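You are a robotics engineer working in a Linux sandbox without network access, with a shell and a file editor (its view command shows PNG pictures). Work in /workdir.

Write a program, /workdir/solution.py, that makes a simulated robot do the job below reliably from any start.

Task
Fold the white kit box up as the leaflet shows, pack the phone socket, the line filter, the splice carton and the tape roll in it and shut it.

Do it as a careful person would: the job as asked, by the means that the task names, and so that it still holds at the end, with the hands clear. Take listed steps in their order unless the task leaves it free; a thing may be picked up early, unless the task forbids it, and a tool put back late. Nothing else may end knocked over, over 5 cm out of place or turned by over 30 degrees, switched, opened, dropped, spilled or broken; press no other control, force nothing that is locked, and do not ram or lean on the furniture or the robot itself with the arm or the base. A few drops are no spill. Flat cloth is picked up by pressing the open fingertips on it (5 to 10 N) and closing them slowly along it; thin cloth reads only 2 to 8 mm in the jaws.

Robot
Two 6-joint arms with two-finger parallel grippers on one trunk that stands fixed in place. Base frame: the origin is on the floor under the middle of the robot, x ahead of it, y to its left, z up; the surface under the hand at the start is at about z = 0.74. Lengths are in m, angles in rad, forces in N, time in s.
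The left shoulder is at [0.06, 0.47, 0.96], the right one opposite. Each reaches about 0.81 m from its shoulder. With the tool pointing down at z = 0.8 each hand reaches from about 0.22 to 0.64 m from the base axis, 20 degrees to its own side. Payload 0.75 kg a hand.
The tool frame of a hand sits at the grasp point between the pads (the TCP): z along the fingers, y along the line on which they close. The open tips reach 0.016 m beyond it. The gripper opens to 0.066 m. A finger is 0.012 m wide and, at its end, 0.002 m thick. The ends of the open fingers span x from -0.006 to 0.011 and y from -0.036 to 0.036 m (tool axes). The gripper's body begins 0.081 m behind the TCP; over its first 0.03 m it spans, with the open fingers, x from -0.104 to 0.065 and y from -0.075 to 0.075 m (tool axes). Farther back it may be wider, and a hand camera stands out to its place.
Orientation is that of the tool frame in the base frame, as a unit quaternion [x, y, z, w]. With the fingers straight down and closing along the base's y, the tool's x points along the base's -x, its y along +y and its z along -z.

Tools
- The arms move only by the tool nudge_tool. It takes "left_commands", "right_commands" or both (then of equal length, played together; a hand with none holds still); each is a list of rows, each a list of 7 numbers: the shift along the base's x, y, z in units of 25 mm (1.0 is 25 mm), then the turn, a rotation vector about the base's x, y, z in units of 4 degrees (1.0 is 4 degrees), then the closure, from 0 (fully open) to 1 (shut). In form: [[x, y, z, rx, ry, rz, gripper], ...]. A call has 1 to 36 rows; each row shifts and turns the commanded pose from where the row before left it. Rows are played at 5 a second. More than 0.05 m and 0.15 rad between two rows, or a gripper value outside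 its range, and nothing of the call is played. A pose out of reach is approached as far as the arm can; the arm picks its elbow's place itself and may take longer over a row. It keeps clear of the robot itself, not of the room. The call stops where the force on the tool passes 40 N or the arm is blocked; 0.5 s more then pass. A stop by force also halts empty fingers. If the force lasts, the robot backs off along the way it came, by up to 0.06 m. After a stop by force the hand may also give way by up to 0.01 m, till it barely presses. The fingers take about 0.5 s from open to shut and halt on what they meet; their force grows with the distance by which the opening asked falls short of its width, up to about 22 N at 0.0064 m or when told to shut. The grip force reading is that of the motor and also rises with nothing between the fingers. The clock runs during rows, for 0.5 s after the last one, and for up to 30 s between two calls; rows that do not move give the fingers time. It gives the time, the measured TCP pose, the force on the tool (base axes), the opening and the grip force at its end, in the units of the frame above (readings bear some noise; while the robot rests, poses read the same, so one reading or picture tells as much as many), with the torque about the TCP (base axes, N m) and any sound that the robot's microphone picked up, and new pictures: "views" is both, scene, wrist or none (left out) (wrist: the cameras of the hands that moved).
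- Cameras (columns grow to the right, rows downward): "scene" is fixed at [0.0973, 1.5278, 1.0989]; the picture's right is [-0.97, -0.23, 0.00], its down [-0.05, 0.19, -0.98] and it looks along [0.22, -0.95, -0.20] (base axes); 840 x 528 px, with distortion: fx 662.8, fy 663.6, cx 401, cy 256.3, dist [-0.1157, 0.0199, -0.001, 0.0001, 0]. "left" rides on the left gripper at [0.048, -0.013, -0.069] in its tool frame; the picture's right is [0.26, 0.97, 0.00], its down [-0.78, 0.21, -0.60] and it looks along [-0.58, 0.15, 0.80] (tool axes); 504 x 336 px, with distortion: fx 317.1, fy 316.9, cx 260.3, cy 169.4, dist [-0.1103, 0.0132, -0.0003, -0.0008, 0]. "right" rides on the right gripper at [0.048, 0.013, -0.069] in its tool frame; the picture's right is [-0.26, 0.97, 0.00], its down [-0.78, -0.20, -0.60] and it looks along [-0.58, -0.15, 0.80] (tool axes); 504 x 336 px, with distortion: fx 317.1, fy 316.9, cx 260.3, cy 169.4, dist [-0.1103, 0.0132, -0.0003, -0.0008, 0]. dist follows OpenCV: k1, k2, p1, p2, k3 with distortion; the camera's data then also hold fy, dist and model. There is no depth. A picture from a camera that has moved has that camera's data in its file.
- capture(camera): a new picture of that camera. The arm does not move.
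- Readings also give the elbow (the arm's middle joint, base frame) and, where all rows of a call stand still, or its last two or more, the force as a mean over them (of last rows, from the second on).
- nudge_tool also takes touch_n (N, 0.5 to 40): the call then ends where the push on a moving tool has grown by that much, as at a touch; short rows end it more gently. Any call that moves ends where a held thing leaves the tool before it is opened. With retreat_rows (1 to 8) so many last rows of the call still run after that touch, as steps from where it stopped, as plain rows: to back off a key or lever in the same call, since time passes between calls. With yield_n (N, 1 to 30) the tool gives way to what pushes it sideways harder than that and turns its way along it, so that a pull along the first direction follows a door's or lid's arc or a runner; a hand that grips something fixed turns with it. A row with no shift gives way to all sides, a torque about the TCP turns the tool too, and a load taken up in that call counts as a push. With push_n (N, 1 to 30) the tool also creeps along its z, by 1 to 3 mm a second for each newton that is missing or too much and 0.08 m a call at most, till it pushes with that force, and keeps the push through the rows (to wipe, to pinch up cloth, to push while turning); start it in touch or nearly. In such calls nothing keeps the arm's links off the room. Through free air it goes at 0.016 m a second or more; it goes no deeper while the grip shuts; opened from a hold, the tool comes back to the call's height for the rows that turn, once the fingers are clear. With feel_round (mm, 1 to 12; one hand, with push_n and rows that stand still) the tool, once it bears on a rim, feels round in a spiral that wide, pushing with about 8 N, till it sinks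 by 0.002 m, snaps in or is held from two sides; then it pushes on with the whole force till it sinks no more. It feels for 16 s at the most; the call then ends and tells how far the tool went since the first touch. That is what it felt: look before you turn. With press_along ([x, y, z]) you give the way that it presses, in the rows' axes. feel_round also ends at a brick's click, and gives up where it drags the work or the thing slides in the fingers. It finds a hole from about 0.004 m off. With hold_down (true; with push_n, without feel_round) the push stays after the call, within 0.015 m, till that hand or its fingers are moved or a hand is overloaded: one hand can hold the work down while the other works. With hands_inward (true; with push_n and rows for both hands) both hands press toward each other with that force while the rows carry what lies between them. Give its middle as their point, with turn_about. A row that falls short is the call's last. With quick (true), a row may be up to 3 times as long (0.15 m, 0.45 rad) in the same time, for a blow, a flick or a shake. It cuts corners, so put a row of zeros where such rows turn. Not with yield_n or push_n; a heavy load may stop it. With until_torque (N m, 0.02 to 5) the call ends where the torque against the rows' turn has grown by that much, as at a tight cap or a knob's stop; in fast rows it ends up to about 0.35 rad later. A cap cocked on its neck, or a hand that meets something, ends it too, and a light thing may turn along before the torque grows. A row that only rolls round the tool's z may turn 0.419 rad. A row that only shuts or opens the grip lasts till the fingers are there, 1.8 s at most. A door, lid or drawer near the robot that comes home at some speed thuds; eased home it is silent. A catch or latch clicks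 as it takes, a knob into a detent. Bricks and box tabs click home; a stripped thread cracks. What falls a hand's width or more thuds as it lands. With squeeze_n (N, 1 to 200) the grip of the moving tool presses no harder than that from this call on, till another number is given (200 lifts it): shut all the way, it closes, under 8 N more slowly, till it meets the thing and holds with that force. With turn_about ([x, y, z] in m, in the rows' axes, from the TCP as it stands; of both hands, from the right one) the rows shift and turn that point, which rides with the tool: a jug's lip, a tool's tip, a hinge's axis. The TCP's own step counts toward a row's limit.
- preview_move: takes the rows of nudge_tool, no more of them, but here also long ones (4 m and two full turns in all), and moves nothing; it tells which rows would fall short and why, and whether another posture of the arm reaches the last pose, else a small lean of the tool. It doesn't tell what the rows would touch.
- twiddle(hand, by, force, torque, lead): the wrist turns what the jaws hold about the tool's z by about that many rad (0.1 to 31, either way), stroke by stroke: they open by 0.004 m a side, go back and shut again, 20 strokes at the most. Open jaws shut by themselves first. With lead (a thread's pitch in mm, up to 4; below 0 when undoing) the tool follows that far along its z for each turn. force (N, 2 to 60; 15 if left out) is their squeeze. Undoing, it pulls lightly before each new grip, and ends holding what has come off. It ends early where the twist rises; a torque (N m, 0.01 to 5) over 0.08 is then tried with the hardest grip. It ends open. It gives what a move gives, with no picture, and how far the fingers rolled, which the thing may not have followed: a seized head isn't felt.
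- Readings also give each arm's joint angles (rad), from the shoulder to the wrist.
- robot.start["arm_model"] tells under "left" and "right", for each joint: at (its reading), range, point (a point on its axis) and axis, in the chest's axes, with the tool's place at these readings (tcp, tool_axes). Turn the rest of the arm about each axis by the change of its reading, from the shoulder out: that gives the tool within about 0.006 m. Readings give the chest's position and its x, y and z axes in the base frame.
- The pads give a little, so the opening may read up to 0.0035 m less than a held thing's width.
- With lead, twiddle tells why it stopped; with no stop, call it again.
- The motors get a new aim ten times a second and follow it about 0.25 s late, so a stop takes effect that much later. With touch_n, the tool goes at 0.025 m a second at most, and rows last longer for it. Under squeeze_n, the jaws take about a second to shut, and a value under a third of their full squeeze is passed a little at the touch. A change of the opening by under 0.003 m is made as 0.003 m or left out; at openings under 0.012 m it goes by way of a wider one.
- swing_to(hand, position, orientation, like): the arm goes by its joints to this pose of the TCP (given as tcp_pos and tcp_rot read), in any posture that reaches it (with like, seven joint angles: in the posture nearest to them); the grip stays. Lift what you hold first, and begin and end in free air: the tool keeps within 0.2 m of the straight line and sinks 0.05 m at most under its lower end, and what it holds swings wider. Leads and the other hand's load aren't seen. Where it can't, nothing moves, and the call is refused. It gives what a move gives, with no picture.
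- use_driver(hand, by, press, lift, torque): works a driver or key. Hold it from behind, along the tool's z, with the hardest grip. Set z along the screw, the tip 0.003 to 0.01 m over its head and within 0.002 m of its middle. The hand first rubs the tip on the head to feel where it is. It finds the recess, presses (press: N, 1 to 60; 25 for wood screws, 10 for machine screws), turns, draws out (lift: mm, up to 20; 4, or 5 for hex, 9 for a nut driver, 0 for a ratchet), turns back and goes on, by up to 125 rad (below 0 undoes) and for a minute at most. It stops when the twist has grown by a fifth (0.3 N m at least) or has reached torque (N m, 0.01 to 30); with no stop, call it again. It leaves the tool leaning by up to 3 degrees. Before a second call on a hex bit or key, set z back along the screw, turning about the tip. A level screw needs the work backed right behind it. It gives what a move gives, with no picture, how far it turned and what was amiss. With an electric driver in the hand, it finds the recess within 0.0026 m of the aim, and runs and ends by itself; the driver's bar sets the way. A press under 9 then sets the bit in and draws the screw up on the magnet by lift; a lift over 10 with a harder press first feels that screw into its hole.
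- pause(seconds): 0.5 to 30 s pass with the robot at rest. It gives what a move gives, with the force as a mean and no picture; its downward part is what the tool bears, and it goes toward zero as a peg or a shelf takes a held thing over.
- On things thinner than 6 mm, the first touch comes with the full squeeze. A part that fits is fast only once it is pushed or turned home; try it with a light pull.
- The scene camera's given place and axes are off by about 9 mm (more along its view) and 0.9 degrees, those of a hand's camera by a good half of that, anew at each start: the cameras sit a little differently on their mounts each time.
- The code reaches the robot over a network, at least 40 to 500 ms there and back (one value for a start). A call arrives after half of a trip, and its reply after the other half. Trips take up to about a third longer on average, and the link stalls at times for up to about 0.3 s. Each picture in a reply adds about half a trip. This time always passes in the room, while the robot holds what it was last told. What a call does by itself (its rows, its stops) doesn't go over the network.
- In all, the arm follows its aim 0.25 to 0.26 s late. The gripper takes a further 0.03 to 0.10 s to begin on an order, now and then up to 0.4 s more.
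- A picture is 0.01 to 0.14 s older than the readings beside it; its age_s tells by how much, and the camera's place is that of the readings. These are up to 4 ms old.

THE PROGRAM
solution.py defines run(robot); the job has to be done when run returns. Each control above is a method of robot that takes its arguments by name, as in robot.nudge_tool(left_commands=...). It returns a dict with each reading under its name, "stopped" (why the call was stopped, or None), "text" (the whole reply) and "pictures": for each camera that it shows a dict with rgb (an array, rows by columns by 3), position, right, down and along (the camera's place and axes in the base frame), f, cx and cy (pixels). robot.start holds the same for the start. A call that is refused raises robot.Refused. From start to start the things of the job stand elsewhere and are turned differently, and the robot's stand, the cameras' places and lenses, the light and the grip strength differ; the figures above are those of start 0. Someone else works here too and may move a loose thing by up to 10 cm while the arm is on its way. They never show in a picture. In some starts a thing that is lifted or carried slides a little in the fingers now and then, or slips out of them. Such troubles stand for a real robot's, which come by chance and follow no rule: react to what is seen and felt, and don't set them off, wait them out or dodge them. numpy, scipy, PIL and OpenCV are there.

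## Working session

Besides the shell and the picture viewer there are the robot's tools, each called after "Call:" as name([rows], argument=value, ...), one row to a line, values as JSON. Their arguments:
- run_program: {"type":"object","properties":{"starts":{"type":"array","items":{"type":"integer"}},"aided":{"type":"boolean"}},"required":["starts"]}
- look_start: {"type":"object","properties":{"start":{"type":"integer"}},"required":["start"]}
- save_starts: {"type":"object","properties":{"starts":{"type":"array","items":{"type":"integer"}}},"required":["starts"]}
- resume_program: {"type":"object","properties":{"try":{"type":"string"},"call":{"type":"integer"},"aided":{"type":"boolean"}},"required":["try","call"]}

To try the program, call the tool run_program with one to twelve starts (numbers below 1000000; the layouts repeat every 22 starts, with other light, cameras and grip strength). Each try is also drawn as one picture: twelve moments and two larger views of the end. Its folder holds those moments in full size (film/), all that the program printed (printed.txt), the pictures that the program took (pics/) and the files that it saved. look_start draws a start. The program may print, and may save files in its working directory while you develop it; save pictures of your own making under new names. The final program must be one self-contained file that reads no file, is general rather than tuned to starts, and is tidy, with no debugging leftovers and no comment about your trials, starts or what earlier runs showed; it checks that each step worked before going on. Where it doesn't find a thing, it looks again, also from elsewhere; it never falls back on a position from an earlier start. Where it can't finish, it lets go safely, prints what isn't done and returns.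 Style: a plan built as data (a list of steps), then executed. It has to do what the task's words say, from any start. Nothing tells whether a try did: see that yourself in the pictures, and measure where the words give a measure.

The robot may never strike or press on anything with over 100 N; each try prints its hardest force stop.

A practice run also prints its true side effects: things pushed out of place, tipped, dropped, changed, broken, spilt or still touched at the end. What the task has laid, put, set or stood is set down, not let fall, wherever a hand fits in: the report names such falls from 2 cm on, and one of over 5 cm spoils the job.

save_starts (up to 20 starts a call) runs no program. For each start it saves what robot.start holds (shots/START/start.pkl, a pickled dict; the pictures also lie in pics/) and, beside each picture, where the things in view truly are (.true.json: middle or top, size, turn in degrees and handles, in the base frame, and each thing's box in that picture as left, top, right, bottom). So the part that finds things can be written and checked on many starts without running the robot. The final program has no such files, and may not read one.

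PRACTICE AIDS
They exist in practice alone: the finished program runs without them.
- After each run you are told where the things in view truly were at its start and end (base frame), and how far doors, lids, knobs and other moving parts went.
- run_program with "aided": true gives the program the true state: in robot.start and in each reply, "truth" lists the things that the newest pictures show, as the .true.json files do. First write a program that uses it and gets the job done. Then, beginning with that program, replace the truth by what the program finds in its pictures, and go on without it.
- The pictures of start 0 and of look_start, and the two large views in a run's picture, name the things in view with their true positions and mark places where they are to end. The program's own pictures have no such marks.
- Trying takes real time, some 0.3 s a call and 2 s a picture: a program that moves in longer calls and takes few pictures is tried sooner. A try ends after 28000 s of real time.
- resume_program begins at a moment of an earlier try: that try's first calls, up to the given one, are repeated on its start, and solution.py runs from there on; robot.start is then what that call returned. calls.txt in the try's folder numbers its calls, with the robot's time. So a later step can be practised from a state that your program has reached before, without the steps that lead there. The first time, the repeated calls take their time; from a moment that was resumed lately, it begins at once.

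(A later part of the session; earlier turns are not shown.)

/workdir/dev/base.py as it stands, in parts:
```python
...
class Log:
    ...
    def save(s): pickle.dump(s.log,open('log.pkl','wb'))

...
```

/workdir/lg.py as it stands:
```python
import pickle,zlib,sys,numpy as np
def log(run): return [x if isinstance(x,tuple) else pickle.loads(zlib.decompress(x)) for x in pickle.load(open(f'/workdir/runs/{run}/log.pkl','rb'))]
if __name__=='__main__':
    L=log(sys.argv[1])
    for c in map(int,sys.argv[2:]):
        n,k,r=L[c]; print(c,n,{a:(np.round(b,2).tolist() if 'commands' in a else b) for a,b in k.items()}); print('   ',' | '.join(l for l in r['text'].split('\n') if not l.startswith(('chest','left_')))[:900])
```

View /workdir/runs/071_start661/film.png

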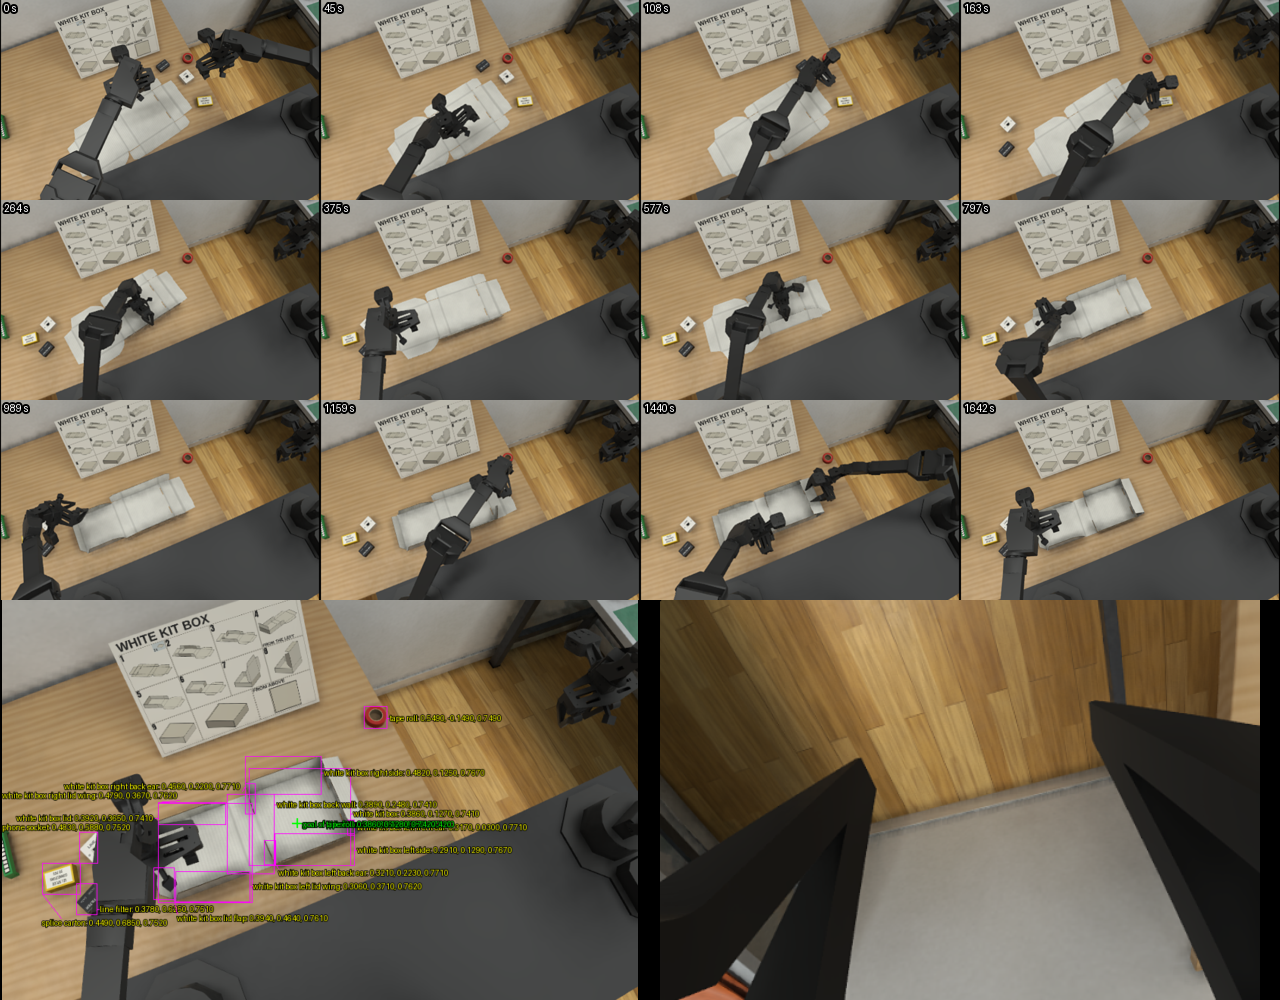

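```bash
cd /workdir; sed -n 480,588p runs/071_start661/calls.txt | awk '{printf "%s:%s%s  ", $1,$2,($4=="nudge_tool"?"":"("$4")")}'; echo; ls runs/071_start661/pics | grep png | tail -32 | tr '\n' ' '; cat runs/071_start661/pics/$(ls runs/071_start661/pics | grep json | tail -1) | head -c 900; echo; grep -h "heard" runs/070_start5*/trace.txt | cut -c1-200 | head -40
```

```text
480:1249.8  481:1251.8  482:1258.4  483:1266.2  484:1268.0  485:1269.0  486:1270.0  487:1271.3  488:1275.4  489:1280.6  490:1281.8  491:1282.9  492:1286.9  493:1291.8  494:1292.9  495:1294.1  496:1300.7  497:1302.3  498:1304.2  499:1306.4  500:1309.4  501:1311.0  502:1314.1  503:1315.3  504:1317.7  505:1319.5  506:1321.9  507:1322.9  508:1323.9  509:1326.3  510:1327.5  511:1328.3(swing_to)  512:1329.7  513:1330.9  514:1332.3  515:1333.5  516:1334.7  517:1336.1  518:1337.3  519:1338.1(swing_to)  520:1344.3  521:1345.1(swing_to)  522:1349.9  523:1353.3  524:1356.9  525:1361.4  526:1366.8  527:1378.3  528:1383.3  529:1384.9  530:1386.9  531:1389.3  532:1390.3  533:1392.9  534:1397.1  535:1402.1  536:1409.0  537:1412.0  538:1417.7  539:1419.1  540:1420.1  541:1421.1  542:1422.5  543:1427.4  544:1428.8  545:1431.8  546:1435.1  547:1437.7  548:1440.3  549:1441.9  550:1445.4  551:1448.5  552:1451.1  553:1455.3  554:1457.1  555:1462.9  556:1468.3  557:1479.8  558:1481.0  559:1487.0  560:1493.7  561:1502.0  562:1512.2  563:1520.5  564:1522.1  565:1524.0  566:1526.4  567:1527.4  568:1528.4  569:1531.0  570:1535.3  571:1539.5  572:1546.5  573:1551.3  574:1561.5  575:1568.9  576:1575.9  577:1577.5  578:1579.5  579:1581.9  580:1584.5  581:1589.9  582:1594.4  583:1601.7  584:1607.0  585:1615.4  586:1625.5  587:1632.6  588:1641.6  
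493_left.png 504_left.png 506_left.png 523_left.png 524_left.png 538_left.png 580_left.png 581_left.png 582_left.png 583_left.png 592_left.png 593_left.png 594_left.png 615_left.png 617_left.png 618_left.png 619_left.png 620_left.png 621_left.png 630_left.png 631_left.png 632_left.png 633_left.png 634_left.png 635_left.png 641_left.png 642_left.png 643_left.png 645_left.png 646_left.png 647_left.png 648_left.png {"position": [0.406, 0.0854, 1.138], "right": [-0.9346, -0.3555, -0.0116], "down": [-0.3483, 0.9079, 0.2332], "along": [-0.0724, 0.222, -0.9724], "f": 317.1, "cx": 260.3, "cy": 169.4, "fy": 316.9, "dist": [-0.1103, 0.0132, -0.0003, -0.0008, 0], "model": "radial", "age_s": 0.097}
```

```bash
cd /workdir; cat src/z_dev.py | cut -c1-260
```

```text
import os, pickle, time, traceback, zlib, resource
OUT = open('out.txt', 'w')
_m = re.search(r'(\d+)_start(\d+)', os.getcwd())
RUN, START = (int(_m[1]), int(_m[2])) if _m else (0, int(os.environ.get('START', 14)))
def say(*a): print(*a, file=OUT, flush=True)
def r1(v, n=1): return np.round(np.asarray(v, float), n).tolist()
AB = {'left side':'LS','right side':'RS','left front ear':'LFE','right front ear':'RFE','left back ear':'LBE','right back ear':'RBE','front wall':'FW','wall top':'WT','inner wall':'IW','back wall':'BW','lid':'LID','left lid wing':'LW','right lid wing':'RW','li
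class Log:
    def __init__(s, robot):
        s.r = robot; s.start = robot.start; s.Refused = robot.Refused; s.log = [('start', {}, dict(robot.start, pictures=dict(robot.start.get('pictures', {}))))]; s.truth = {}; s.take(robot.start)
    def hook(s, n, k, r): pass
    def take(s, r):
        if 'truth' in r: s.truth = {t['name'].replace('white kit box ', '').replace('white kit box', 'box'): t for t in r['truth']}
    def __getattr__(s, n):
        f = getattr(s.r, n)
        def g(**k):
            r = f(**k); s.log.append(zlib.compress(pickle.dumps((n, k, dict(r, pictures={}))))); s.take(r); s.hook(n, k, r)
            if n == 'nudge_tool':
                x = [l for l in r['text'].split('\n') if l and not l.startswith(('left_', 'right_', 'time', 'chest', 'left joints', 'right joints', 'stops so', 'picture')) and '.png' not in l]
                if x: say('   !', OFFSET + len(s.log) - 1, re.sub(r'\(the readings.*?\)', '', ' '.join(x))[:130])
            return r
        return g
def true_box(job):
    th = job.rig.robot.truth
    if 'box' not in th: return None
    if 'back wall' not in th and 'lid' in th:
        p = (np.array(th['lid']['pivot']) - th['box']['centre']) * 1000; p = turn(EZ, -th['box']['yaw']) @ p; th['back wall'] = dict(now=np.degrees(np.arctan2(p[2], p[1] - 94.6)), pivot=None)
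    if 'lid' not in th and 'lid flap' in th:
        p = (np.array(th['lid flap']['pivot']) - th['box']['centre']) * 1000; p = turn(EZ, -th['box']['yaw']) @ p - EY * 94.6; lid = np.degrees(np.arccos(np.clip((p[1:] @ p[1:] - 52.1 ** 2 - 182 ** 2) / (2 * 52.1 * 182), -1, 1))) * (norm(p[1:]) < 230)
        th['lid'] = dict(now=lid, pivot=None); th.setdefault('back wall', dict(now=np.degrees(np.arctan2(p[2], p[1]) - np.arctan2(182 * sind(lid), 52.1 + 182 * cosd(lid))), pivot=None))
    b = th['box']; flat = lambda *n: all(k in th and abs(th[k]['now']) < 2 for k in n)
    ref = {'left side': (-91, 0), 'right side': (91, 0), 'front wall': (0, -94.5), 'back wall': (0, 94.6)}
    if flat('front wall'): ref['wall top'] = (0, -146.6)
    if flat('back wall'): ref['lid'] = (0, 146.7)
    a = np.array([(0, 0)] + [v for k, v in ref.items() if k in th and th[k]['pivot'] is not None]); c = np.array([b['centre'][:2]] + [th[k]['pivot'][:2] for k in ref if k in th and th[k]['pivot'] is not None]) * 1000
    yaw = np.degrees(np.angle((((c - c.mean(0)) @ [1, 1j]) * ((a - a.mean(0)) @ [1, -1j])).sum())) if len(a) > 2 else b['yaw']
    return Box(*(c.mean(0) - turn(EZ, yaw)[:2, :2] @ a.mean(0)), yaw, {k: th[k]['now'] if k in th and k != 'floor' else job.box.angles[k] for k in PANELS})
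TRACE = open('trace.txt', 'w'); STATES = {}; OFFSET = 0; FAKE = os.environ.get('FAKE'); RESUME = None; STOP = None; SNAP = ()
import sys
def angles_text(th, only=None): return ' '.join(f"{v}{th[k]['now']:.0f}" for k, v in AB.items() if k in th and abs(th[k]['now']) > 1.5 and (not only or k in only))
def call_no(job): return OFFSET + len(job.rig.robot.log) - 1
def box_error(job):
    b = true_box(job) if job.box else None
    if b is None or not hasattr(job, 'D'): return b, ''
    E = inv(job.box.frame) @ job.D @ b.frame; th = job.rig.robot.truth
    return b, f"{E[0,3]:.1f},{E[1,3]:.1f},{heading(E):.1f}" + (f" tilt{th['box']['tilt']}" if th['box']['tilt'] > 1 else '')
def trace(job, n, k, r):
    if 'left_tcp_pos' not in r or job.box is None: return
    f = sys._getframe(2); names = []
    while f and len(names) < 2:
        if f.f_code.co_name not in ('g', 'call', 'send', 'play', 'move', 'hook', '<lambda>', 'travel', 'wrapped'): names.append(f'{f.f_code.co_name}:{f.f_lineno}')
        f = f.f_back
    t = f"c{call_no(job)} t{r['time_s']:.0f} {' '.join(names)}"; B = inv(job.box.frame)
    for a in job.rig.arms.values():
        if a.name + '_commands' in k or k.get('hand') == a.name:
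            a.read(r); a.felt = np.array(r[a.name + '_force']); t += f" {a.name[0]}{str([round(v) for v in carry(B @ a.true_pose(), TIP)]).replace(' ', '')}e{str([round(v) for v in a.miss()]).replace(' ', '')} w{a.opening:.1f}/{a.width:.0f} g{a.squeeze:.0f} F{
    if 'transfer' in t or 'set_down' in t or 'deliver' in t:
        for a in job.rig.arms.values():
            for nm in SIZES:
                th = job.rig.robot.truth.get(nm)
                if th and hasattr(job, 'D') and a.name + '_commands' in k:
                    p = carry(job.D, np.array(th['centre']) * 1000); d = p - carry(a.true_pose(), TIP)
                    if norm(d) < 60: t += f" {nm[:4]}{str([round(v) for v in d]).replace(' ', '')}t{th.get('tilt')}"
    print(t, '|', box_error(job)[1], angles_text(job.rig.robot.truth), file=TRACE, flush=True)
_locate, _look, _note, _plan, _calibrate = locate_box, Job.look, Job.note_item, plan_transfer, calibrate
def locate_box(pictures, box, loose):
    job = JOB; before = job.box; f = _locate(pictures, box, loose); job.box = f.box
    b, e = box_error(job); job.box = before; th = job.rig.robot.truth
    keep(job, pictures[-1], 'look', prior=vars(box), loose=dict(loose), n=len(pictures))
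    say(f"  look c{call_no(job)}" + '+' * (len(pictures) - 1), f"{f.share:.2f} d{f.doubt:.1f}", e, *[f"{AB[n]}{f.box.angles[n]:.0f}" + (f"/{th[n]['now'] + (th['inner wall']['now'] if n == 'wall top' and 'inner wall' in th else 0):.0f}" if n in th else '') for 
    return f
LOOKS = []; SEEN = []; LOOKF = open('looks.seq', 'wb')
def keep(job, picture, kind, **more):
    c = next((c for c in job.cameras.values() if c.last is picture), job.cameras[job.left]); b = true_box(job) if hasattr(job, 'D') else None; th = job.rig.robot.truth
    if b: F = job.D @ b.frame; b = dict(x=F[0, 3], y=F[1, 3], yaw=heading(F), angles=b.angles)
    items = {n: (*carry(job.D, np.array(th[n]['centre']) * 1000), th[n]['yaw'] + heading(job.D), th[n].get('tilt')) for n in SIZES if n in th and hasattr(job, 'D')}
    LOOKS[:] = [dict(kind=kind, call=call_no(job), hand=c.arm.name, rgb=picture.rgb, focal=picture.focal, centre=picture.centre, dist=picture.dist, pose=picture.pose, q=picture.q,
                      fingers=picture.fingers, tints=c.tints, true=b, seen=[k for k in PANELS if k in th], items=items, box=vars(job.box), known={n: (i.x, i.y, i.yaw) for n, i in job.items.items()}, **more)]; pickle.dump(LOOKS[0], LOOKF); LOOKF.flush()
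def note_item(job, picture, name, *least):
    if not LOOKS or LOOKS[-1]['rgb'] is not picture.rgb: keep(job, picture, 'item', name=name, who=sys._getframe(1).f_code.co_name)
    old = dict(job.items); r = _note(job, picture, name, *least); th = job.rig.robot.truth
    if name in th and hasattr(job, 'D'):
        c = carry(job.D, np.array(th[name]['centre']) * 1000); t = Item(name, c[0], c[1], th[name]['yaw'] + heading(job.D)); px = picture.project(t.points()); vis = (picture.shows(px) & (sample(picture.fingers, px) == 0)).mean()
        if r: i = job.items[name]; say(f"  see c{call_no(job)} {name[:6]} {i.x:.0f},{i.y:.0f} e{np.hypot(i.x - t.x, i.y - t.y):.0f},{0 if i.round else (i.yaw - t.yaw + 45) % 90 - 45:.0f}")
        elif vis > .9: say(f"  MISS c{call_no(job)} {name[:6]} {t.x:.0f},{t.y:.0f}")
    elif r: i = job.items[name]; say(f"  see c{call_no(job)} {name[:6]} {i.x:.0f},{i.y:.0f}")
    return r
Job.note_item = note_item
_still = still_there
def still_there(picture, item):
    if FAKE: return True
    job = JOB; keep(job, picture, 'hover', name=item.name, item=(item.x, item.y, item.yaw)); th = job.rig.robot.truth; r = _still(picture, item)
    d = norm(carry(job.D, np.array(th[item.name]['centre']) * 1000)[:2] - [item.x, item.y]) if item.name in th and hasattr(job, 'D') else -1
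    say(f"  hover c{call_no(job)} {item.name[:6]} {search_item(picture, colour_of(picture, item.name), item, 4, 6, 9)[1]:.2f} d{d:.0f} {r}"); return r
_follows = card_follows
def card_follows(before, after, middle):
    r = False if FAKE else _follows(before, after, middle); th = JOB.rig.robot.truth
    if r or 'box' in th and th['box']['centre'][2] > .7455: say(f"  CLING c{call_no(JOB)}", r, th.get('box', {}).get('centre'))
    return r
def plan_transfer(job, arm, item, places, tilt):
    t = time.time(); m = _plan(job, arm, item, places, tilt)
    say(f"  plan {arm.name[0]} {item.name[:6]} n{len(places)}", f"tilt{np.degrees(np.arccos(-m.pose[2, 2])):.0f} skew{m.item.yaw - item.yaw:.0f} -> {m.goal.x:.0f},{m.goal.y:.0f}" if m else None, f't{time.time() - t:.0f}' * (time.time() - t > 3)); return m
ARM_KEYS = ('command', 'aim', 'width', 'force', 'drift', 'bias', 'adrift')
def dump(job, k):
    return pickle.dumps(dict(k=k, arms={n: {k: getattr(a, k) for k in ARM_KEYS} for n, a in job.rig.arms.items()}, box=job.box and vars(job.box), clicks=job.rig.clicks, D=getattr(job, 'D', None),
        cams={a.name: (c.values, c.mount, c.tints, c.hidden) for a, c in job.cameras.items()}, items={n: (i.x, i.y, i.yaw) for n, i in job.items.items()}, rest=dict(bench_end=job.bench_end, lost=job.lost, bare=job.bare, searched=job.searched, stirred=job.stirr
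def load(job, data):
    d = pickle.loads(zlib.decompress(data)); job.box = Box(**d['box']); job.rig.clicks = d['clicks']; vars(job).update(d['rest']); job.items = {n: Item(n, *v) for n, v in d['items'].items()}
    if d['D'] is not None: job.D = d['D']
    for a, c in job.cameras.items():
        v, c.mount, c.tints, c.hidden = d['cams'][a.name]; c.adopt(v); c.last.fingers = c.hidden; vars(a).update(d['arms'][a.name])
    return d['k']
def logged(k, step):
    def work(job, *a):
        if job.box: STATES[call_no(job)] = zlib.compress(dump(job, k)); pickle.dump(STATES, open('states.pkl', 'wb'))
        if job.attempt == 0: say(f"# {k} {step.goal} c{call_no(job)} t{job.rig.reply['time_s']:.0f}")
        if STOP is not None and k >= STOP: raise KeyboardInterrupt
        try: r = step.work(job, *a)
        except Trouble as e:
            say(f'  TROUBLE c{call_no(job)}', str(e)[:50]); SEEN.append((k, str(e)[:18]))
            if SEEN.count(SEEN[-1]) > 2: raise KeyboardInterrupt
            raise
        if k == 0 and true_box(job): job.D = job.box.frame @ inv(true_box(job).frame)
        if step.work is calibrate: c = job.cameras[job.rig.arms[a[0]]]; say('  cal')
        if r and k in SNAP: job.rig.robot.capture(camera='scene')
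        return r
    return step._replace(work=work)
_run, _init = run, Job.__init__
def run(robot):
    global OFFSET
    L = Log(robot); t = time.time(); PLAN[:] = [logged(k, s) for k, s in enumerate(PLAN)]
    if RESUME: OFFSET = RESUME[1]; L.start = dict(robot.start, pictures=pickle.load(open(f'/workdir/runs/{RESUME[0]:03d}_start{START}/first.pkl', 'rb')))
    pickle.dump(L.start['pictures'], open('first.pkl', 'wb'))
    def init(job, robot):
        global JOB
        JOB = job; _init(job, robot); L.hook = lambda n, k, r: trace(job, n, k, r)
        if RESUME:
            for c in job.cameras.values(): c.last.rgb = c.last.rgb
            S = pickle.load(open(f'/workdir/runs/{RESUME[0]:03d}_start{START}/states.pkl', 'rb')); del PLAN[:load(job, S[max(c for c in S if c <= RESUME[1])]) * (len(PLAN) > 1)]
    Job.__init__ = init
    try: _run(L)
    except KeyboardInterrupt: pass
    except Exception: say(traceback.format_exc()[-900:])
    finally: pickle.dump(STATES, open('states.pkl', 'wb')); pickle.dump(L.log, open('log.pkl', 'wb')); say('MB', resource.getrusage(resource.RUSAGE_SELF).ru_maxrss // 1024, 'real', round(time.time() - t), 'sim', JOB.rig.reply.get('time_s'), '|', angles_text(L.
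```

```bash
cd /workdir; python3 - <<'EOF'
from PIL import Image, ImageDraw
ns=[523,538,580,581,582,583,592,615,630]
W=Image.new('RGB',(504*3,336*3))
for i,n in enumerate(ns):
    im=Image.open(f'runs/071_start661/pics/{n}_left.png').convert('RGB'); ImageDraw.Draw(im).text((5,5),str(n),fill='red'); W.paste(im,(504*(i%3),336*(i//3)))
W.save('v/a.png')
EOF
sed -n 425,480p runs/071_start661/calls.txt | awk '{printf "%s:%s%s  ", $1,$2,($4=="nudge_tool"?"":"("$4")")}'; echo; grep -h "^   !" runs/070_start5*/out.txt runs/069*/out.txt | grep -i "click\|heard" | cut -c1-150 | head -40
```

```text
425:1076.5  426:1078.7  427:1081.4  428:1084.6  429:1086.4  430:1087.4  431:1088.8  432:1094.7  433:1096.0  434:1099.2  435:1101.8  436:1107.6  437:1109.6  438:1117.9  439:1118.7  440:1127.2  441:1129.0  442:1130.4  443:1135.2  444:1136.6  445:1139.8  446:1142.4  447:1146.6  448:1148.5  449:1156.8  450:1159.2  451:1163.2  452:1172.1  453:1172.8  454:1174.6  455:1175.6  456:1176.6  457:1178.0  458:1182.3  459:1183.9  460:1184.9  461:1185.8  462:1188.0  463:1191.4  464:1193.4  465:1197.2  466:1199.2  467:1207.5  468:1208.2  469:1215.2  470:1228.7  471:1230.5  472:1231.5  473:1232.4  474:1233.8  475:1237.6  476:1239.2  477:1241.4  478:1244.2  479:1246.0  480:1249.8  
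   ! 495 heard: click, click
   ! 463 heard: click, click
   ! 496 heard: click, click
   ! 447 heard: click, click
   ! 450 heard: click, click
   ! 416 heard: click, click
   ! 466 heard: click, click
   ! 446 heard: click, click
   ! 478 heard: click, click
   ! 455 heard: click, click
   ! 450 heard: click, click
   ! 447 heard: click, click
   ! 465 heard: click, click
   ! 448 heard: click, click
   ! 583 heard: click, click
   ! 523 heard: click, click
   ! 425 heard: click, click
   ! 491 heard: click, click
   ! 472 heard: click, click
   ! 427 heard: click, click
   ! 458 heard: click, click
   ! 417 heard: click, click
   ! 441 heard: click, click
```

View /workdir/v/a.png

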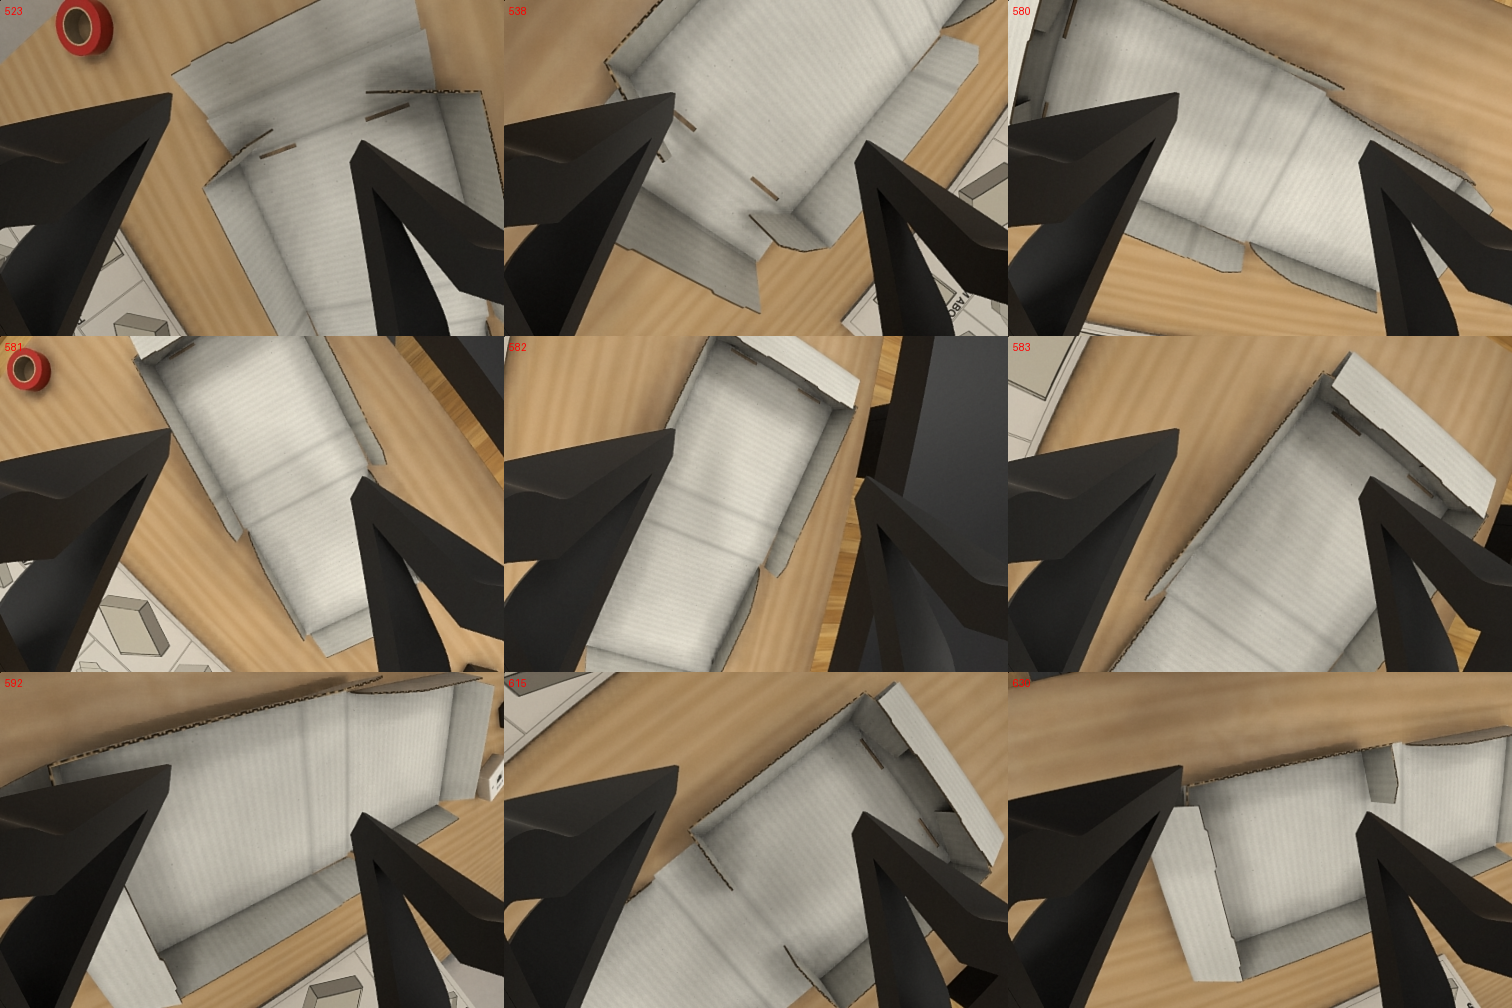

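```bash
cd /workdir; c=$(grep -o "tabs home c[0-9]*" runs/070_start552/out.txt | tr -dc 0-9); awk -v c=$c '{n=substr($1,2)+0; if(n>=c && n<c+40) print}' runs/070_start552/trace.txt | cut -c1-150 | sed 's/ LS.*FW/ FW/'; awk -v c=$c '$1>=c && $1<c+40{printf "%s:%.1f%s  ", $1,$2-p,($4=="nudge_tool"?"":"("$4")")} {p=$2}' runs/070_start552/calls.txt; echo; echo; awk '$1>=468 && $1<530{printf "%s:%.1f%s  ", $1,$2-p,($4=="nudge_tool"?"":"("$4")")} {p=$2}' runs/071_start661/calls.txt
```

```text
c442 t1347 picture_from:1134 view:1149 l[-11,-32,162]e[-1,1,0] w63.7/66 g0 F15 | 1.9,0.1,0.3 FW9 WT51 IW10
c443 t1355 holding:1450 __enter__:141 l[-1,61,103]e[-1,0,0] w39.7/40 g0 F8 | -0.5,1.0,-0.0 LS72 RS70 LFE68 RFE70 LBE-8 LW88 RW96
c444 t1357 holding:1452 __enter__:141 l[0,63,7]e[0,2,0] w39.7/40 g0 F7 | -0.5,1.0,-0.0 FW9 RW96
c445 t1358 settle:385 holding:1453 l[1,61,8]e[1,0,1] w39.7/40 g0 F6 | -0.5,1.0,-0.0 FW9 RW96
c446 t1360 settle:385 holding:1453 l[1,60,8]e[1,-1,1] w39.7/40 g0 F2 | -0.5,1.0,-0.0 FW9 RW96
c447 t1361 holding:1454 __enter__:141 l[-1,60,3]e[-1,-1,0] w40.0/40 g0 F17 | -0.5,1.0,-0.0 FW9 RW96
c448 t1365 roll_inner_wall:1642 inner_wall_rolled:1691 r[-11,-184,69]e[-1,-3,1] w65.6/66 g0 F9 | -0.5,1.1,-0.1 FW9 WT51 IW
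c449 t1371 roll_inner_wall:1649 inner_wall_rolled:1691 r[-9,-92,66]e[1,-3,-1] w65.9/66 g1 F3 | -0.5,1.1,-0.1 FW69 WT50 IW1
c450 t1372 roll_inner_wall:1649 inner_wall_rolled:1691 r[-6,-80,68]e[4,-5,-1] w65.9/66 g1 F11 | -0.5,1.1,-0.1 FW87 WT42 I
c451 t1374 roll_inner_wall:1649 inner_wall_rolled:1691 r[-9,-83,60]e[1,-2,0] w46.2/46 g1 F4 | -0.3,1.3,0.1 FW90 WT39 IW8
c452 t1378 roll_inner_wall:1649 inner_wall_rolled:1691 r[-6,-75,57]e[4,4,14] w35.1/35 g1 F17 | -0.3,1.3,0.1 FW93 WT55 IW
c453 t1383 roll_inner_wall:1649 inner_wall_rolled:1691 r[-12,-88,68]e[-2,0,1] w65.9/66 g0 F11 | -0.3,1.3,0.1 FW75 WT49 IW1
c454 t1384 roll_inner_wall:1649 inner_wall_rolled:1691 r[-6,-80,69]e[4,-4,0] w65.9/66 g0 F11 | -0.3,1.3,0.1 FW88 WT46 IW10
c455 t1386 roll_inner_wall:1649 inner_wall_rolled:1691 r[-9,-83,62]e[1,-2,1] w45.9/46 g0 F3 | -0.3,1.3,0.1 FW90 WT44 IW9
c456 t1392 roll_inner_wall:1649 inner_wall_rolled:1691 r[-9,-79,48]e[1,0,4] w35.4/35 g0 F14 | -0.3,1.5,0.1 FW90 WT81 IW15
c457 t1394 roll_inner_wall:1652 inner_wall_rolled:1691 r[-6,-83,35]e[4,0,9] w25.1/26 g3 F17 | -0.3,1.5,0.1 FW90 WT102 IW26
c458 t1396 roll_inner_wall:1655 inner_wall_rolled:1691 r[-5,-85,14]e[5,1,7] w21.3/22 g2 F13 | -0.3,1.7,0.2 FW90 WT102 IW57
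c459 t1397 roll_inner_wall:1655 inner_wall_rolled:1691 l[0,61,3]e[0,0,-1] w39.7/40 g0 F22 r[-7,-85,10]e[3,1,3] w20.8/22 g1 F14 | -0.3,1.7,0.2 LS90 RS9
c460 t1400 click_tabs:1662 inner_wall_rolled:1696 r[-7,-92,11]e[3,0,4] w5.4/0 g28 F17 | 0.3,1.7,0.2 FW90 WT74 IW106
c461 t1403 click_tabs:1664 inner_wall_rolled:1696 r[-11,-93,3]e[-1,-1,-4] w6.2/5 g4 F7 | 0.3,1.1,0.1 FW90 WT88 IW93
c462 t1405 click_tabs:1665 inner_wall_rolled:1696 r[-11,-94,1]e[-1,-2,-6] w11.1/11 g0 F9 | 0.3,1.1,0.1 FW90 WT87 IW92
c463 t1408 click_tabs:1666 inner_wall_rolled:1696 r[-11,-93,2]e[-1,-1,-5] w5.9/0 g7 F8 | 0.5,1.1,-0.1 FW90 WT88 IW93
c464 t1411 click_tabs:1668 inner_wall_rolled:1696 r[-11,-94,1]e[-1,-1,-6] w10.8/12 g1 F9 | 0.5,1.1,-0.1 FW90 WT88 IW92
c465 t1414 click_tabs:1672 inner_wall_rolled:1696 r[-10,-94,66]e[0,-2,-3] w24.0/24 g0 F5 | 0.5,1.1,-0.1 FW90 WT88 IW92
c466 t1415 swing:371 park:1106 r[-12,-96,60]e[-2,-4,-9] w24.0/24 g0 F3 | 0.5,1.1,-0.1 FW90 WT88 IW92
c467 t1420 park:1106 holding:1456 r[-91,-532,257]e[1,0,-1] w24.0/24 g0 F7 | 0.5,1.0,-0.0 FW90 WT88 IW92
c468 t1423 holding:1457 __exit__:148 l[-1,63,101]e[-1,2,-2] w39.7/40 g0 F6 | -0.5,1.5,-0.1 FW90 WT88 IW92
c469 t1424 swing:371 picture_from:1134 l[-2,64,98]e[-2,3,-4] w39.7/40 g0 F3 | -0.5,1.5,-0.1 FW90 WT88 IW92
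c470 t1429 picture_from:1134 view:1149 l[-105,62,193]e[1,0,2] w65.6/66 g0 F4 | -0.5,1.5,-0.1 FW90 WT88 IW92 LW88
c471 t1432 park:1106 holding:1449 l[-81,269,259]e[0,1,0] w65.6/66 g0 F6 | -0.3,1.7,-0.0 LS89 RS89 LBE-8 WT88 LW88 RW95 FL70
c472 t1438 holding:1450 __enter__:141 r[0,-90,104]e[0,-3,1] w55.1/56 g0 F10 | -0.2,1.7,-0.1 FW90 WT88 IW92 LW88
c473 t1440 holding:1452 __enter__:141 r[1,-89,60]e[1,-2,0] w55.1/56 g0 F3 | -0.2,1.7,-0.1 FW90 WT88 IW92
c474 t1441 settle:385 holding:1453 r[2,-87,60]e[2,0,1] w55.1/56 g0 F9 | -0.2,1.7,-0.1 FW90 WT88 IW92
c475 t1442 settle:385 holding:1453 r[0,-87,59]e[0,0,-1] w55.1/56 g0 F13 | -0.2,1.7,-0.1 FW90 WT88 IW92
c476 t1444 holding:1454 __enter__:141 r[0,-87,56]e[0,0,0] w55.1/56 g0 F18 | -0.2,1.7,-0.1 FW90 WT88 IW91
c477 t1449 fold_ear:1542 back_ears_in:1571 l[122,117,92]e[2,-1,2] w7.3/8 g0 F7 | -0.2,1.7,-0.1 FW90 WT89 IW90 RW95
c478 t1451 fold_ear:1544 back_ears_in:1571 l[119,118,30]e[0,0,0] w7.3/8 g0 F4 | -0.2,1.7,-0.1 FW90 WT89 IW90 RW95
c479 t1454 fold_ear:1545 back_ears_in:1571 l[84,65,30]e[0,1,0] w45.9/46 g0 F10 | -0.2,1.7,-0.1 FW90 WT89 IW90 RW95
c480 t1458 fold_ear:1547 back_ears_in:1571 l[86,64,30]e[1,0,0] w46.4/46 g0 F11 | -0.2,1.7,-0.1 FW90 WT89 IW90 RW95
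c481 t1461 fold_ear:1548 back_ears_in:1571 l[83,116,89]e[2,2,-1] w52.1/52 g0 F6 | -0.2,1.7,-0.1 FW90 WT89 IW90 RW95
442:6.1  443:7.7  444:2.1  445:1.2  446:1.3  447:1.7  448:3.9  449:5.5  450:1.4  451:1.5  452:4.3  453:4.8  454:1.5  455:1.5  456:6.7  457:1.8  458:2.0  459:1.1  460:2.5  461:3.5  462:1.8  463:3.4  464:2.7  465:2.7  466:1.1(swing_to)  467:5.5  468:2.3  469:1.6(swing_to)  470:4.7  471:3.5  472:5.5  473:1.8  474:1.5  475:1.2  476:1.7  477:5.2  478:1.6  479:3.1  480:3.7  481:2.9  

468:0.7  469:7.0  470:13.5  471:1.8  472:1.0  473:0.9  474:1.4  475:3.8  476:1.6  477:2.2  478:2.8  479:1.8  480:3.8  481:2.0  482:6.6  483:7.8  484:1.8  485:1.0  486:1.0  487:1.3  488:4.1  489:5.2  490:1.2  491:1.1  492:4.0  493:4.9  494:1.1  495:1.2  496:6.6  497:1.6  498:1.9  499:2.2  500:3.0  501:1.6  502:3.1  503:1.2  504:2.4  505:1.8  506:2.4  507:1.0  508:1.0  509:2.4  510:1.2  511:0.8(swing_to)  512:1.4  513:1.2  514:1.4  515:1.2  516:1.2  517:1.4  518:1.2  519:0.8(swing_to)  520:6.2  521:0.8(swing_to)  522:4.8  523:3.4  524:3.6  525:4.5  526:5.4  527:11.5  528:5.0  529:1.6  
```

```bash
cd /workdir; for d in runs/06[69]_start* runs/070_start*; do echo -n "${d#runs/} $(grep -i 'heard' $d/out.txt | tr -d ' !' | sed 's/heard://; s/click/k/g' | tr '\n' ' ') :"; grep "click_tabs" $d/trace.txt | grep -v settle | tail -n +4 | sed -E 's/^c([0-9]+) .* r\[(.*)\]e\[(.*)\] w([0-9.]+)\/([0-9]+) .*/\1(\3)w\4/' | awk -F'[(,)]' '{printf " %s:z%s%s",$1,$4,$5}' | cut -c1-170; echo; done | grep .
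```

```text
066_start220 517k,k  : 516:z-6w5.9 517:z-7w13.0 518:z-3w24.0
066_start221 504k,k  : 498:z-4w6.1 499:z-7w12.6 500:z1w24.6 501:z2w2.1 504:z-3w1.7 505:z-3w2.1
066_start222 458k,k  : 449:z-1w5.3 450:z-3w6.1 451:z-4w11.4 452:z-4w5.8 453:z-5w11.5 454:z2w24.1 455:z3w2.2 458:z0w2.2 459:z-3w2.2
066_start227  :
066_start230 425k,k  : 427:z-5w6.1 428:z-6w13.0 429:z-1w23.8
066_start232 445k,k  : 447:z-6w5.8 448:z-6w12.4 449:z-2w24.3
066_start235 466k,k  : 460:z-6w6.1 461:z-6w10.4 462:z0w24.4 463:z1w1.4 466:z-1w1.7 467:z-2w1.4
066_start236  : 427:z-6w6.0 428:z-6w6.0 457:z-1w5.2 458:z-1w6.0 459:z-4w11.2 460:z-4w6.0 461:z-4w5.7 492:z0w5.2 493:z-1w6.2 494:z-4w10.9 495:z-4w6.0 496:z-4w5.7
066_start238 503k,k  : 497:z-7w5.9 498:z-7w11.5 499:z-2w23.7 500:z-2w1.0 503:z-2w1.0 504:z-2w1.0
066_start239 468k,k  : 470:z-2w6.0 471:z-6w10.5 472:z3w24.5
066_start240 471k,k  : 465:z-5w5.9 466:z-5w11.8 467:z-3w23.8 468:z-1w2.8 471:z-1w2.5 472:z-2w2.8
066_start241 406k,k  : 406:z-5w5.9 407:z-5w5.9
069_start443 447k,k  : 441:z-6w5.8 442:z-6w11.0 443:z2w23.8 444:z0w2.9 447:z-2w1.9 448:z-4w2.9
069_start444 465k,k  : 465:z-4w5.9 466:z-4w5.9 467:z-14w23.7
069_start446 448k,k  : 445:z-6w5.9 446:z-6w5.9 447:z-17w23.8 448:z-8w0.4 451:z-2w1.3 452:z-4w1.1
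069_start447 583k,k  : 577:z-6w6.0 578:z-6w12.1 579:z0w24.0 580:z1w1.5 583:z-8w0.7 584:z-4w1.5
069_start448 523k,k  : 517:z-6w5.8 518:z-6w12.2 519:z-3w24.5 520:z-1w1.8 523:z-3w1.4 524:z-5w1.8
069_start449 425k,k  : 419:z-7w5.8 420:z-7w12.4 421:z-6w23.6 422:z-4w2.2 425:z-2w2.2 426:z-2w2.2
069_start451 491k,k  : 485:z-6w5.9 486:z-6w12.6 487:z-1w23.4 488:z-2w2.1 491:z-3w1.0 492:z-4w2.1
069_start453 472k,k  : 468:z-6w6.0 469:z-6w6.0 470:z-14w23.9 471:z-9w0.8 474:z-2w2.1 475:z-2w1.6
069_start454 427k,k  : 421:z-6w6.0 422:z-5w12.0 423:z-2w24.2 424:z-2w2.4 427:z-1w1.9 428:z0w2.4
069_start457 458k,k  : 460:z-6w5.9 461:z-6w12.5 462:z-3w24.4
069_start459 417k,k  : 419:z-5w5.9 420:z-6w13.0 421:z1w23.9
069_start461 441k,k  : 435:z-7w6.0 436:z-7w6.0 437:z-16w24.0 438:z-15w1.6 441:z-2w2.4 442:z-3w2.0
070_start550 495k,k  : 495:z-5w6.0 496:z-5w10.2 497:z1w24.3
070_start551  :
070_start552 463k,k  : 463:z-5w5.9 464:z-6w10.8 465:z-3w24.0
070_start554 496k,k  : 489:z-6w5.9 490:z-6w5.8 491:z-6w11.3 492:z1w24.2 493:z-1w1.3 496:z-1w1.1 497:z-4w1.3
070_start555 447k,k  : 449:z-6w5.9 450:z-7w11.3 451:z-1w24.6
070_start560 450k,k  : 452:z-6w5.9 453:z-7w10.4 454:z-2w24.3
070_start561 416k,k  : 410:z-7w5.8 411:z-7w10.7 412:z-4w24.4 413:z-3w2.0 416:z-2w1.7 417:z0w2.0
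070_start562 466k,k  : 460:z-6w5.8 461:z-6w12.2 462:z-3w24.0 463:z-2w1.6 466:z-3w1.3 467:z-4w1.6
070_start565 446k,k  : 440:z-5w5.8 441:z-6w11.9 442:z0w23.8 443:z0w1.4 446:z-1w1.4 447:z-2w1.4
070_start566 478k,k  : 437:z-6w6.0 438:z-5w5.8 468:z0w5.3 469:z-2w6.2 470:z-4w11.3 471:z-4w6.0 472:z-4w6.0 473:z-4w11.5 474:z3w24.2 475:z3w1.2 478:z-2w0.5 479:z-1w1.2
070_start568 455k,k  : 457:z-6w5.9 458:z-6w12.9 459:z-3w23.8
070_start570 450k,k  : 444:z-5w5.9 445:z-6w12.4 446:z0w23.9 447:z-2w2.2 450:z-1w1.6 451:z-2w2.2
```

```bash
cd /workdir; python3 - <<'EOF'
from lg import log
L=log('069_start461')
for c in (435,436,437):
    n,k,r=L[c]; print(c,[[round(v,2) for v in row] for row in k.get('right_commands',[])][:6]); print([l[:260] for l in r['text'].split('\n') if l and not l.startswith(('left_','right_','chest','time'))], r['right_tcp_pos'], r['right_force'])
EOF
grep -h "^   !" runs/069*/out.txt runs/070*/out.txt | sed -E 's/^   ! [0-9]+ //; s/[0-9.]+/N/g' | cut -c1-90 | sort | uniq -c | sort -rn | head
```

```text
435 [[0.0, 0.0, 0.0, 0.0, -0.0, 0.0, 0.89], [0.0, 0.0, 0.0, 0.0, 0.0, 0.0, 0.94], [0.0, 0.0, 0.0, 0.0, 0.0, 0.0, 1.0], [0.0, 0.0, 0.0, 0.0, -0.0, 0.0, 1.0], [0.0, 0.0, 0.0, 0.0, 0.0, 0.0, 1.0], [0.0, 0.0, 0.0, 0.0, 0.0, 0.0, 1.0]]
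["right joints allow a turn about the tool's z of: [1.92, -4.189]"] [0.3679, 0.0517, 0.7611] [6.4, 13.5, 8.9]
436 [[0.0, -0.0, -0.0, -0.0, 0.0, 0.0, 0.95], [0.0, 0.0, 0.0, 0.0, 0.0, 0.0, 0.91], [0.0, 0.0, 0.0, 0.0, 0.0, 0.0, 0.86], [0.0, 0.0, 0.0, 0.0, 0.0, 0.0, 0.82], [0.19, 0.29, 0.64, 0.46, -0.32, 0.04, 0.82]]
['right hand out of reach, approached as far as the arm can: row 1 (row 1: the arm is stretched; short by 0.0 m and 0.052 rad)', "right joints allow a turn about the tool's z of: [1.92, -4.189]"] [0.368, 0.0516, 0.7612] [0.0, -0.9, 0.8]
437 [[0.0, 0.0, 0.0, 0.0, -0.0, 0.0, 0.73], [0.0, 0.0, 0.0, 0.0, 0.0, 0.0, 0.64], [0.11, 0.31, 1.6, 0.56, -0.22, 0.1, 0.64], [-0.02, -0.03, 0.62, -0.0, -0.0, -0.0, 0.64], [-0.02, -0.03, 0.62, -0.0, -0.0, -0.0, 0.64], [-0.02, -0.03, 0.62, 0.0, -0.0, -0.01, 0.64]]
["right joints allow a turn about the tool's z of: [1.92, -4.014]"] [0.3646, 0.0438, 0.8138] [2.9, 7.8, -3.9]
     33 stopped in row N (left hand): the held thing left the tool; the commanded pose is now the 
     23 heard: click, click
     20 stopped in row N (right hand): the held thing left the tool; the commanded pose is now the
      5 right hand out of reach, approached as far as the arm can: row N (row N: the arm can't tak
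      2 stopped in row N (left hand): the force on the tool passed its limit at N N ; the commande
      2 right hand out of reach, approached as far as the arm can: row N (row N: the arm is stretc
```

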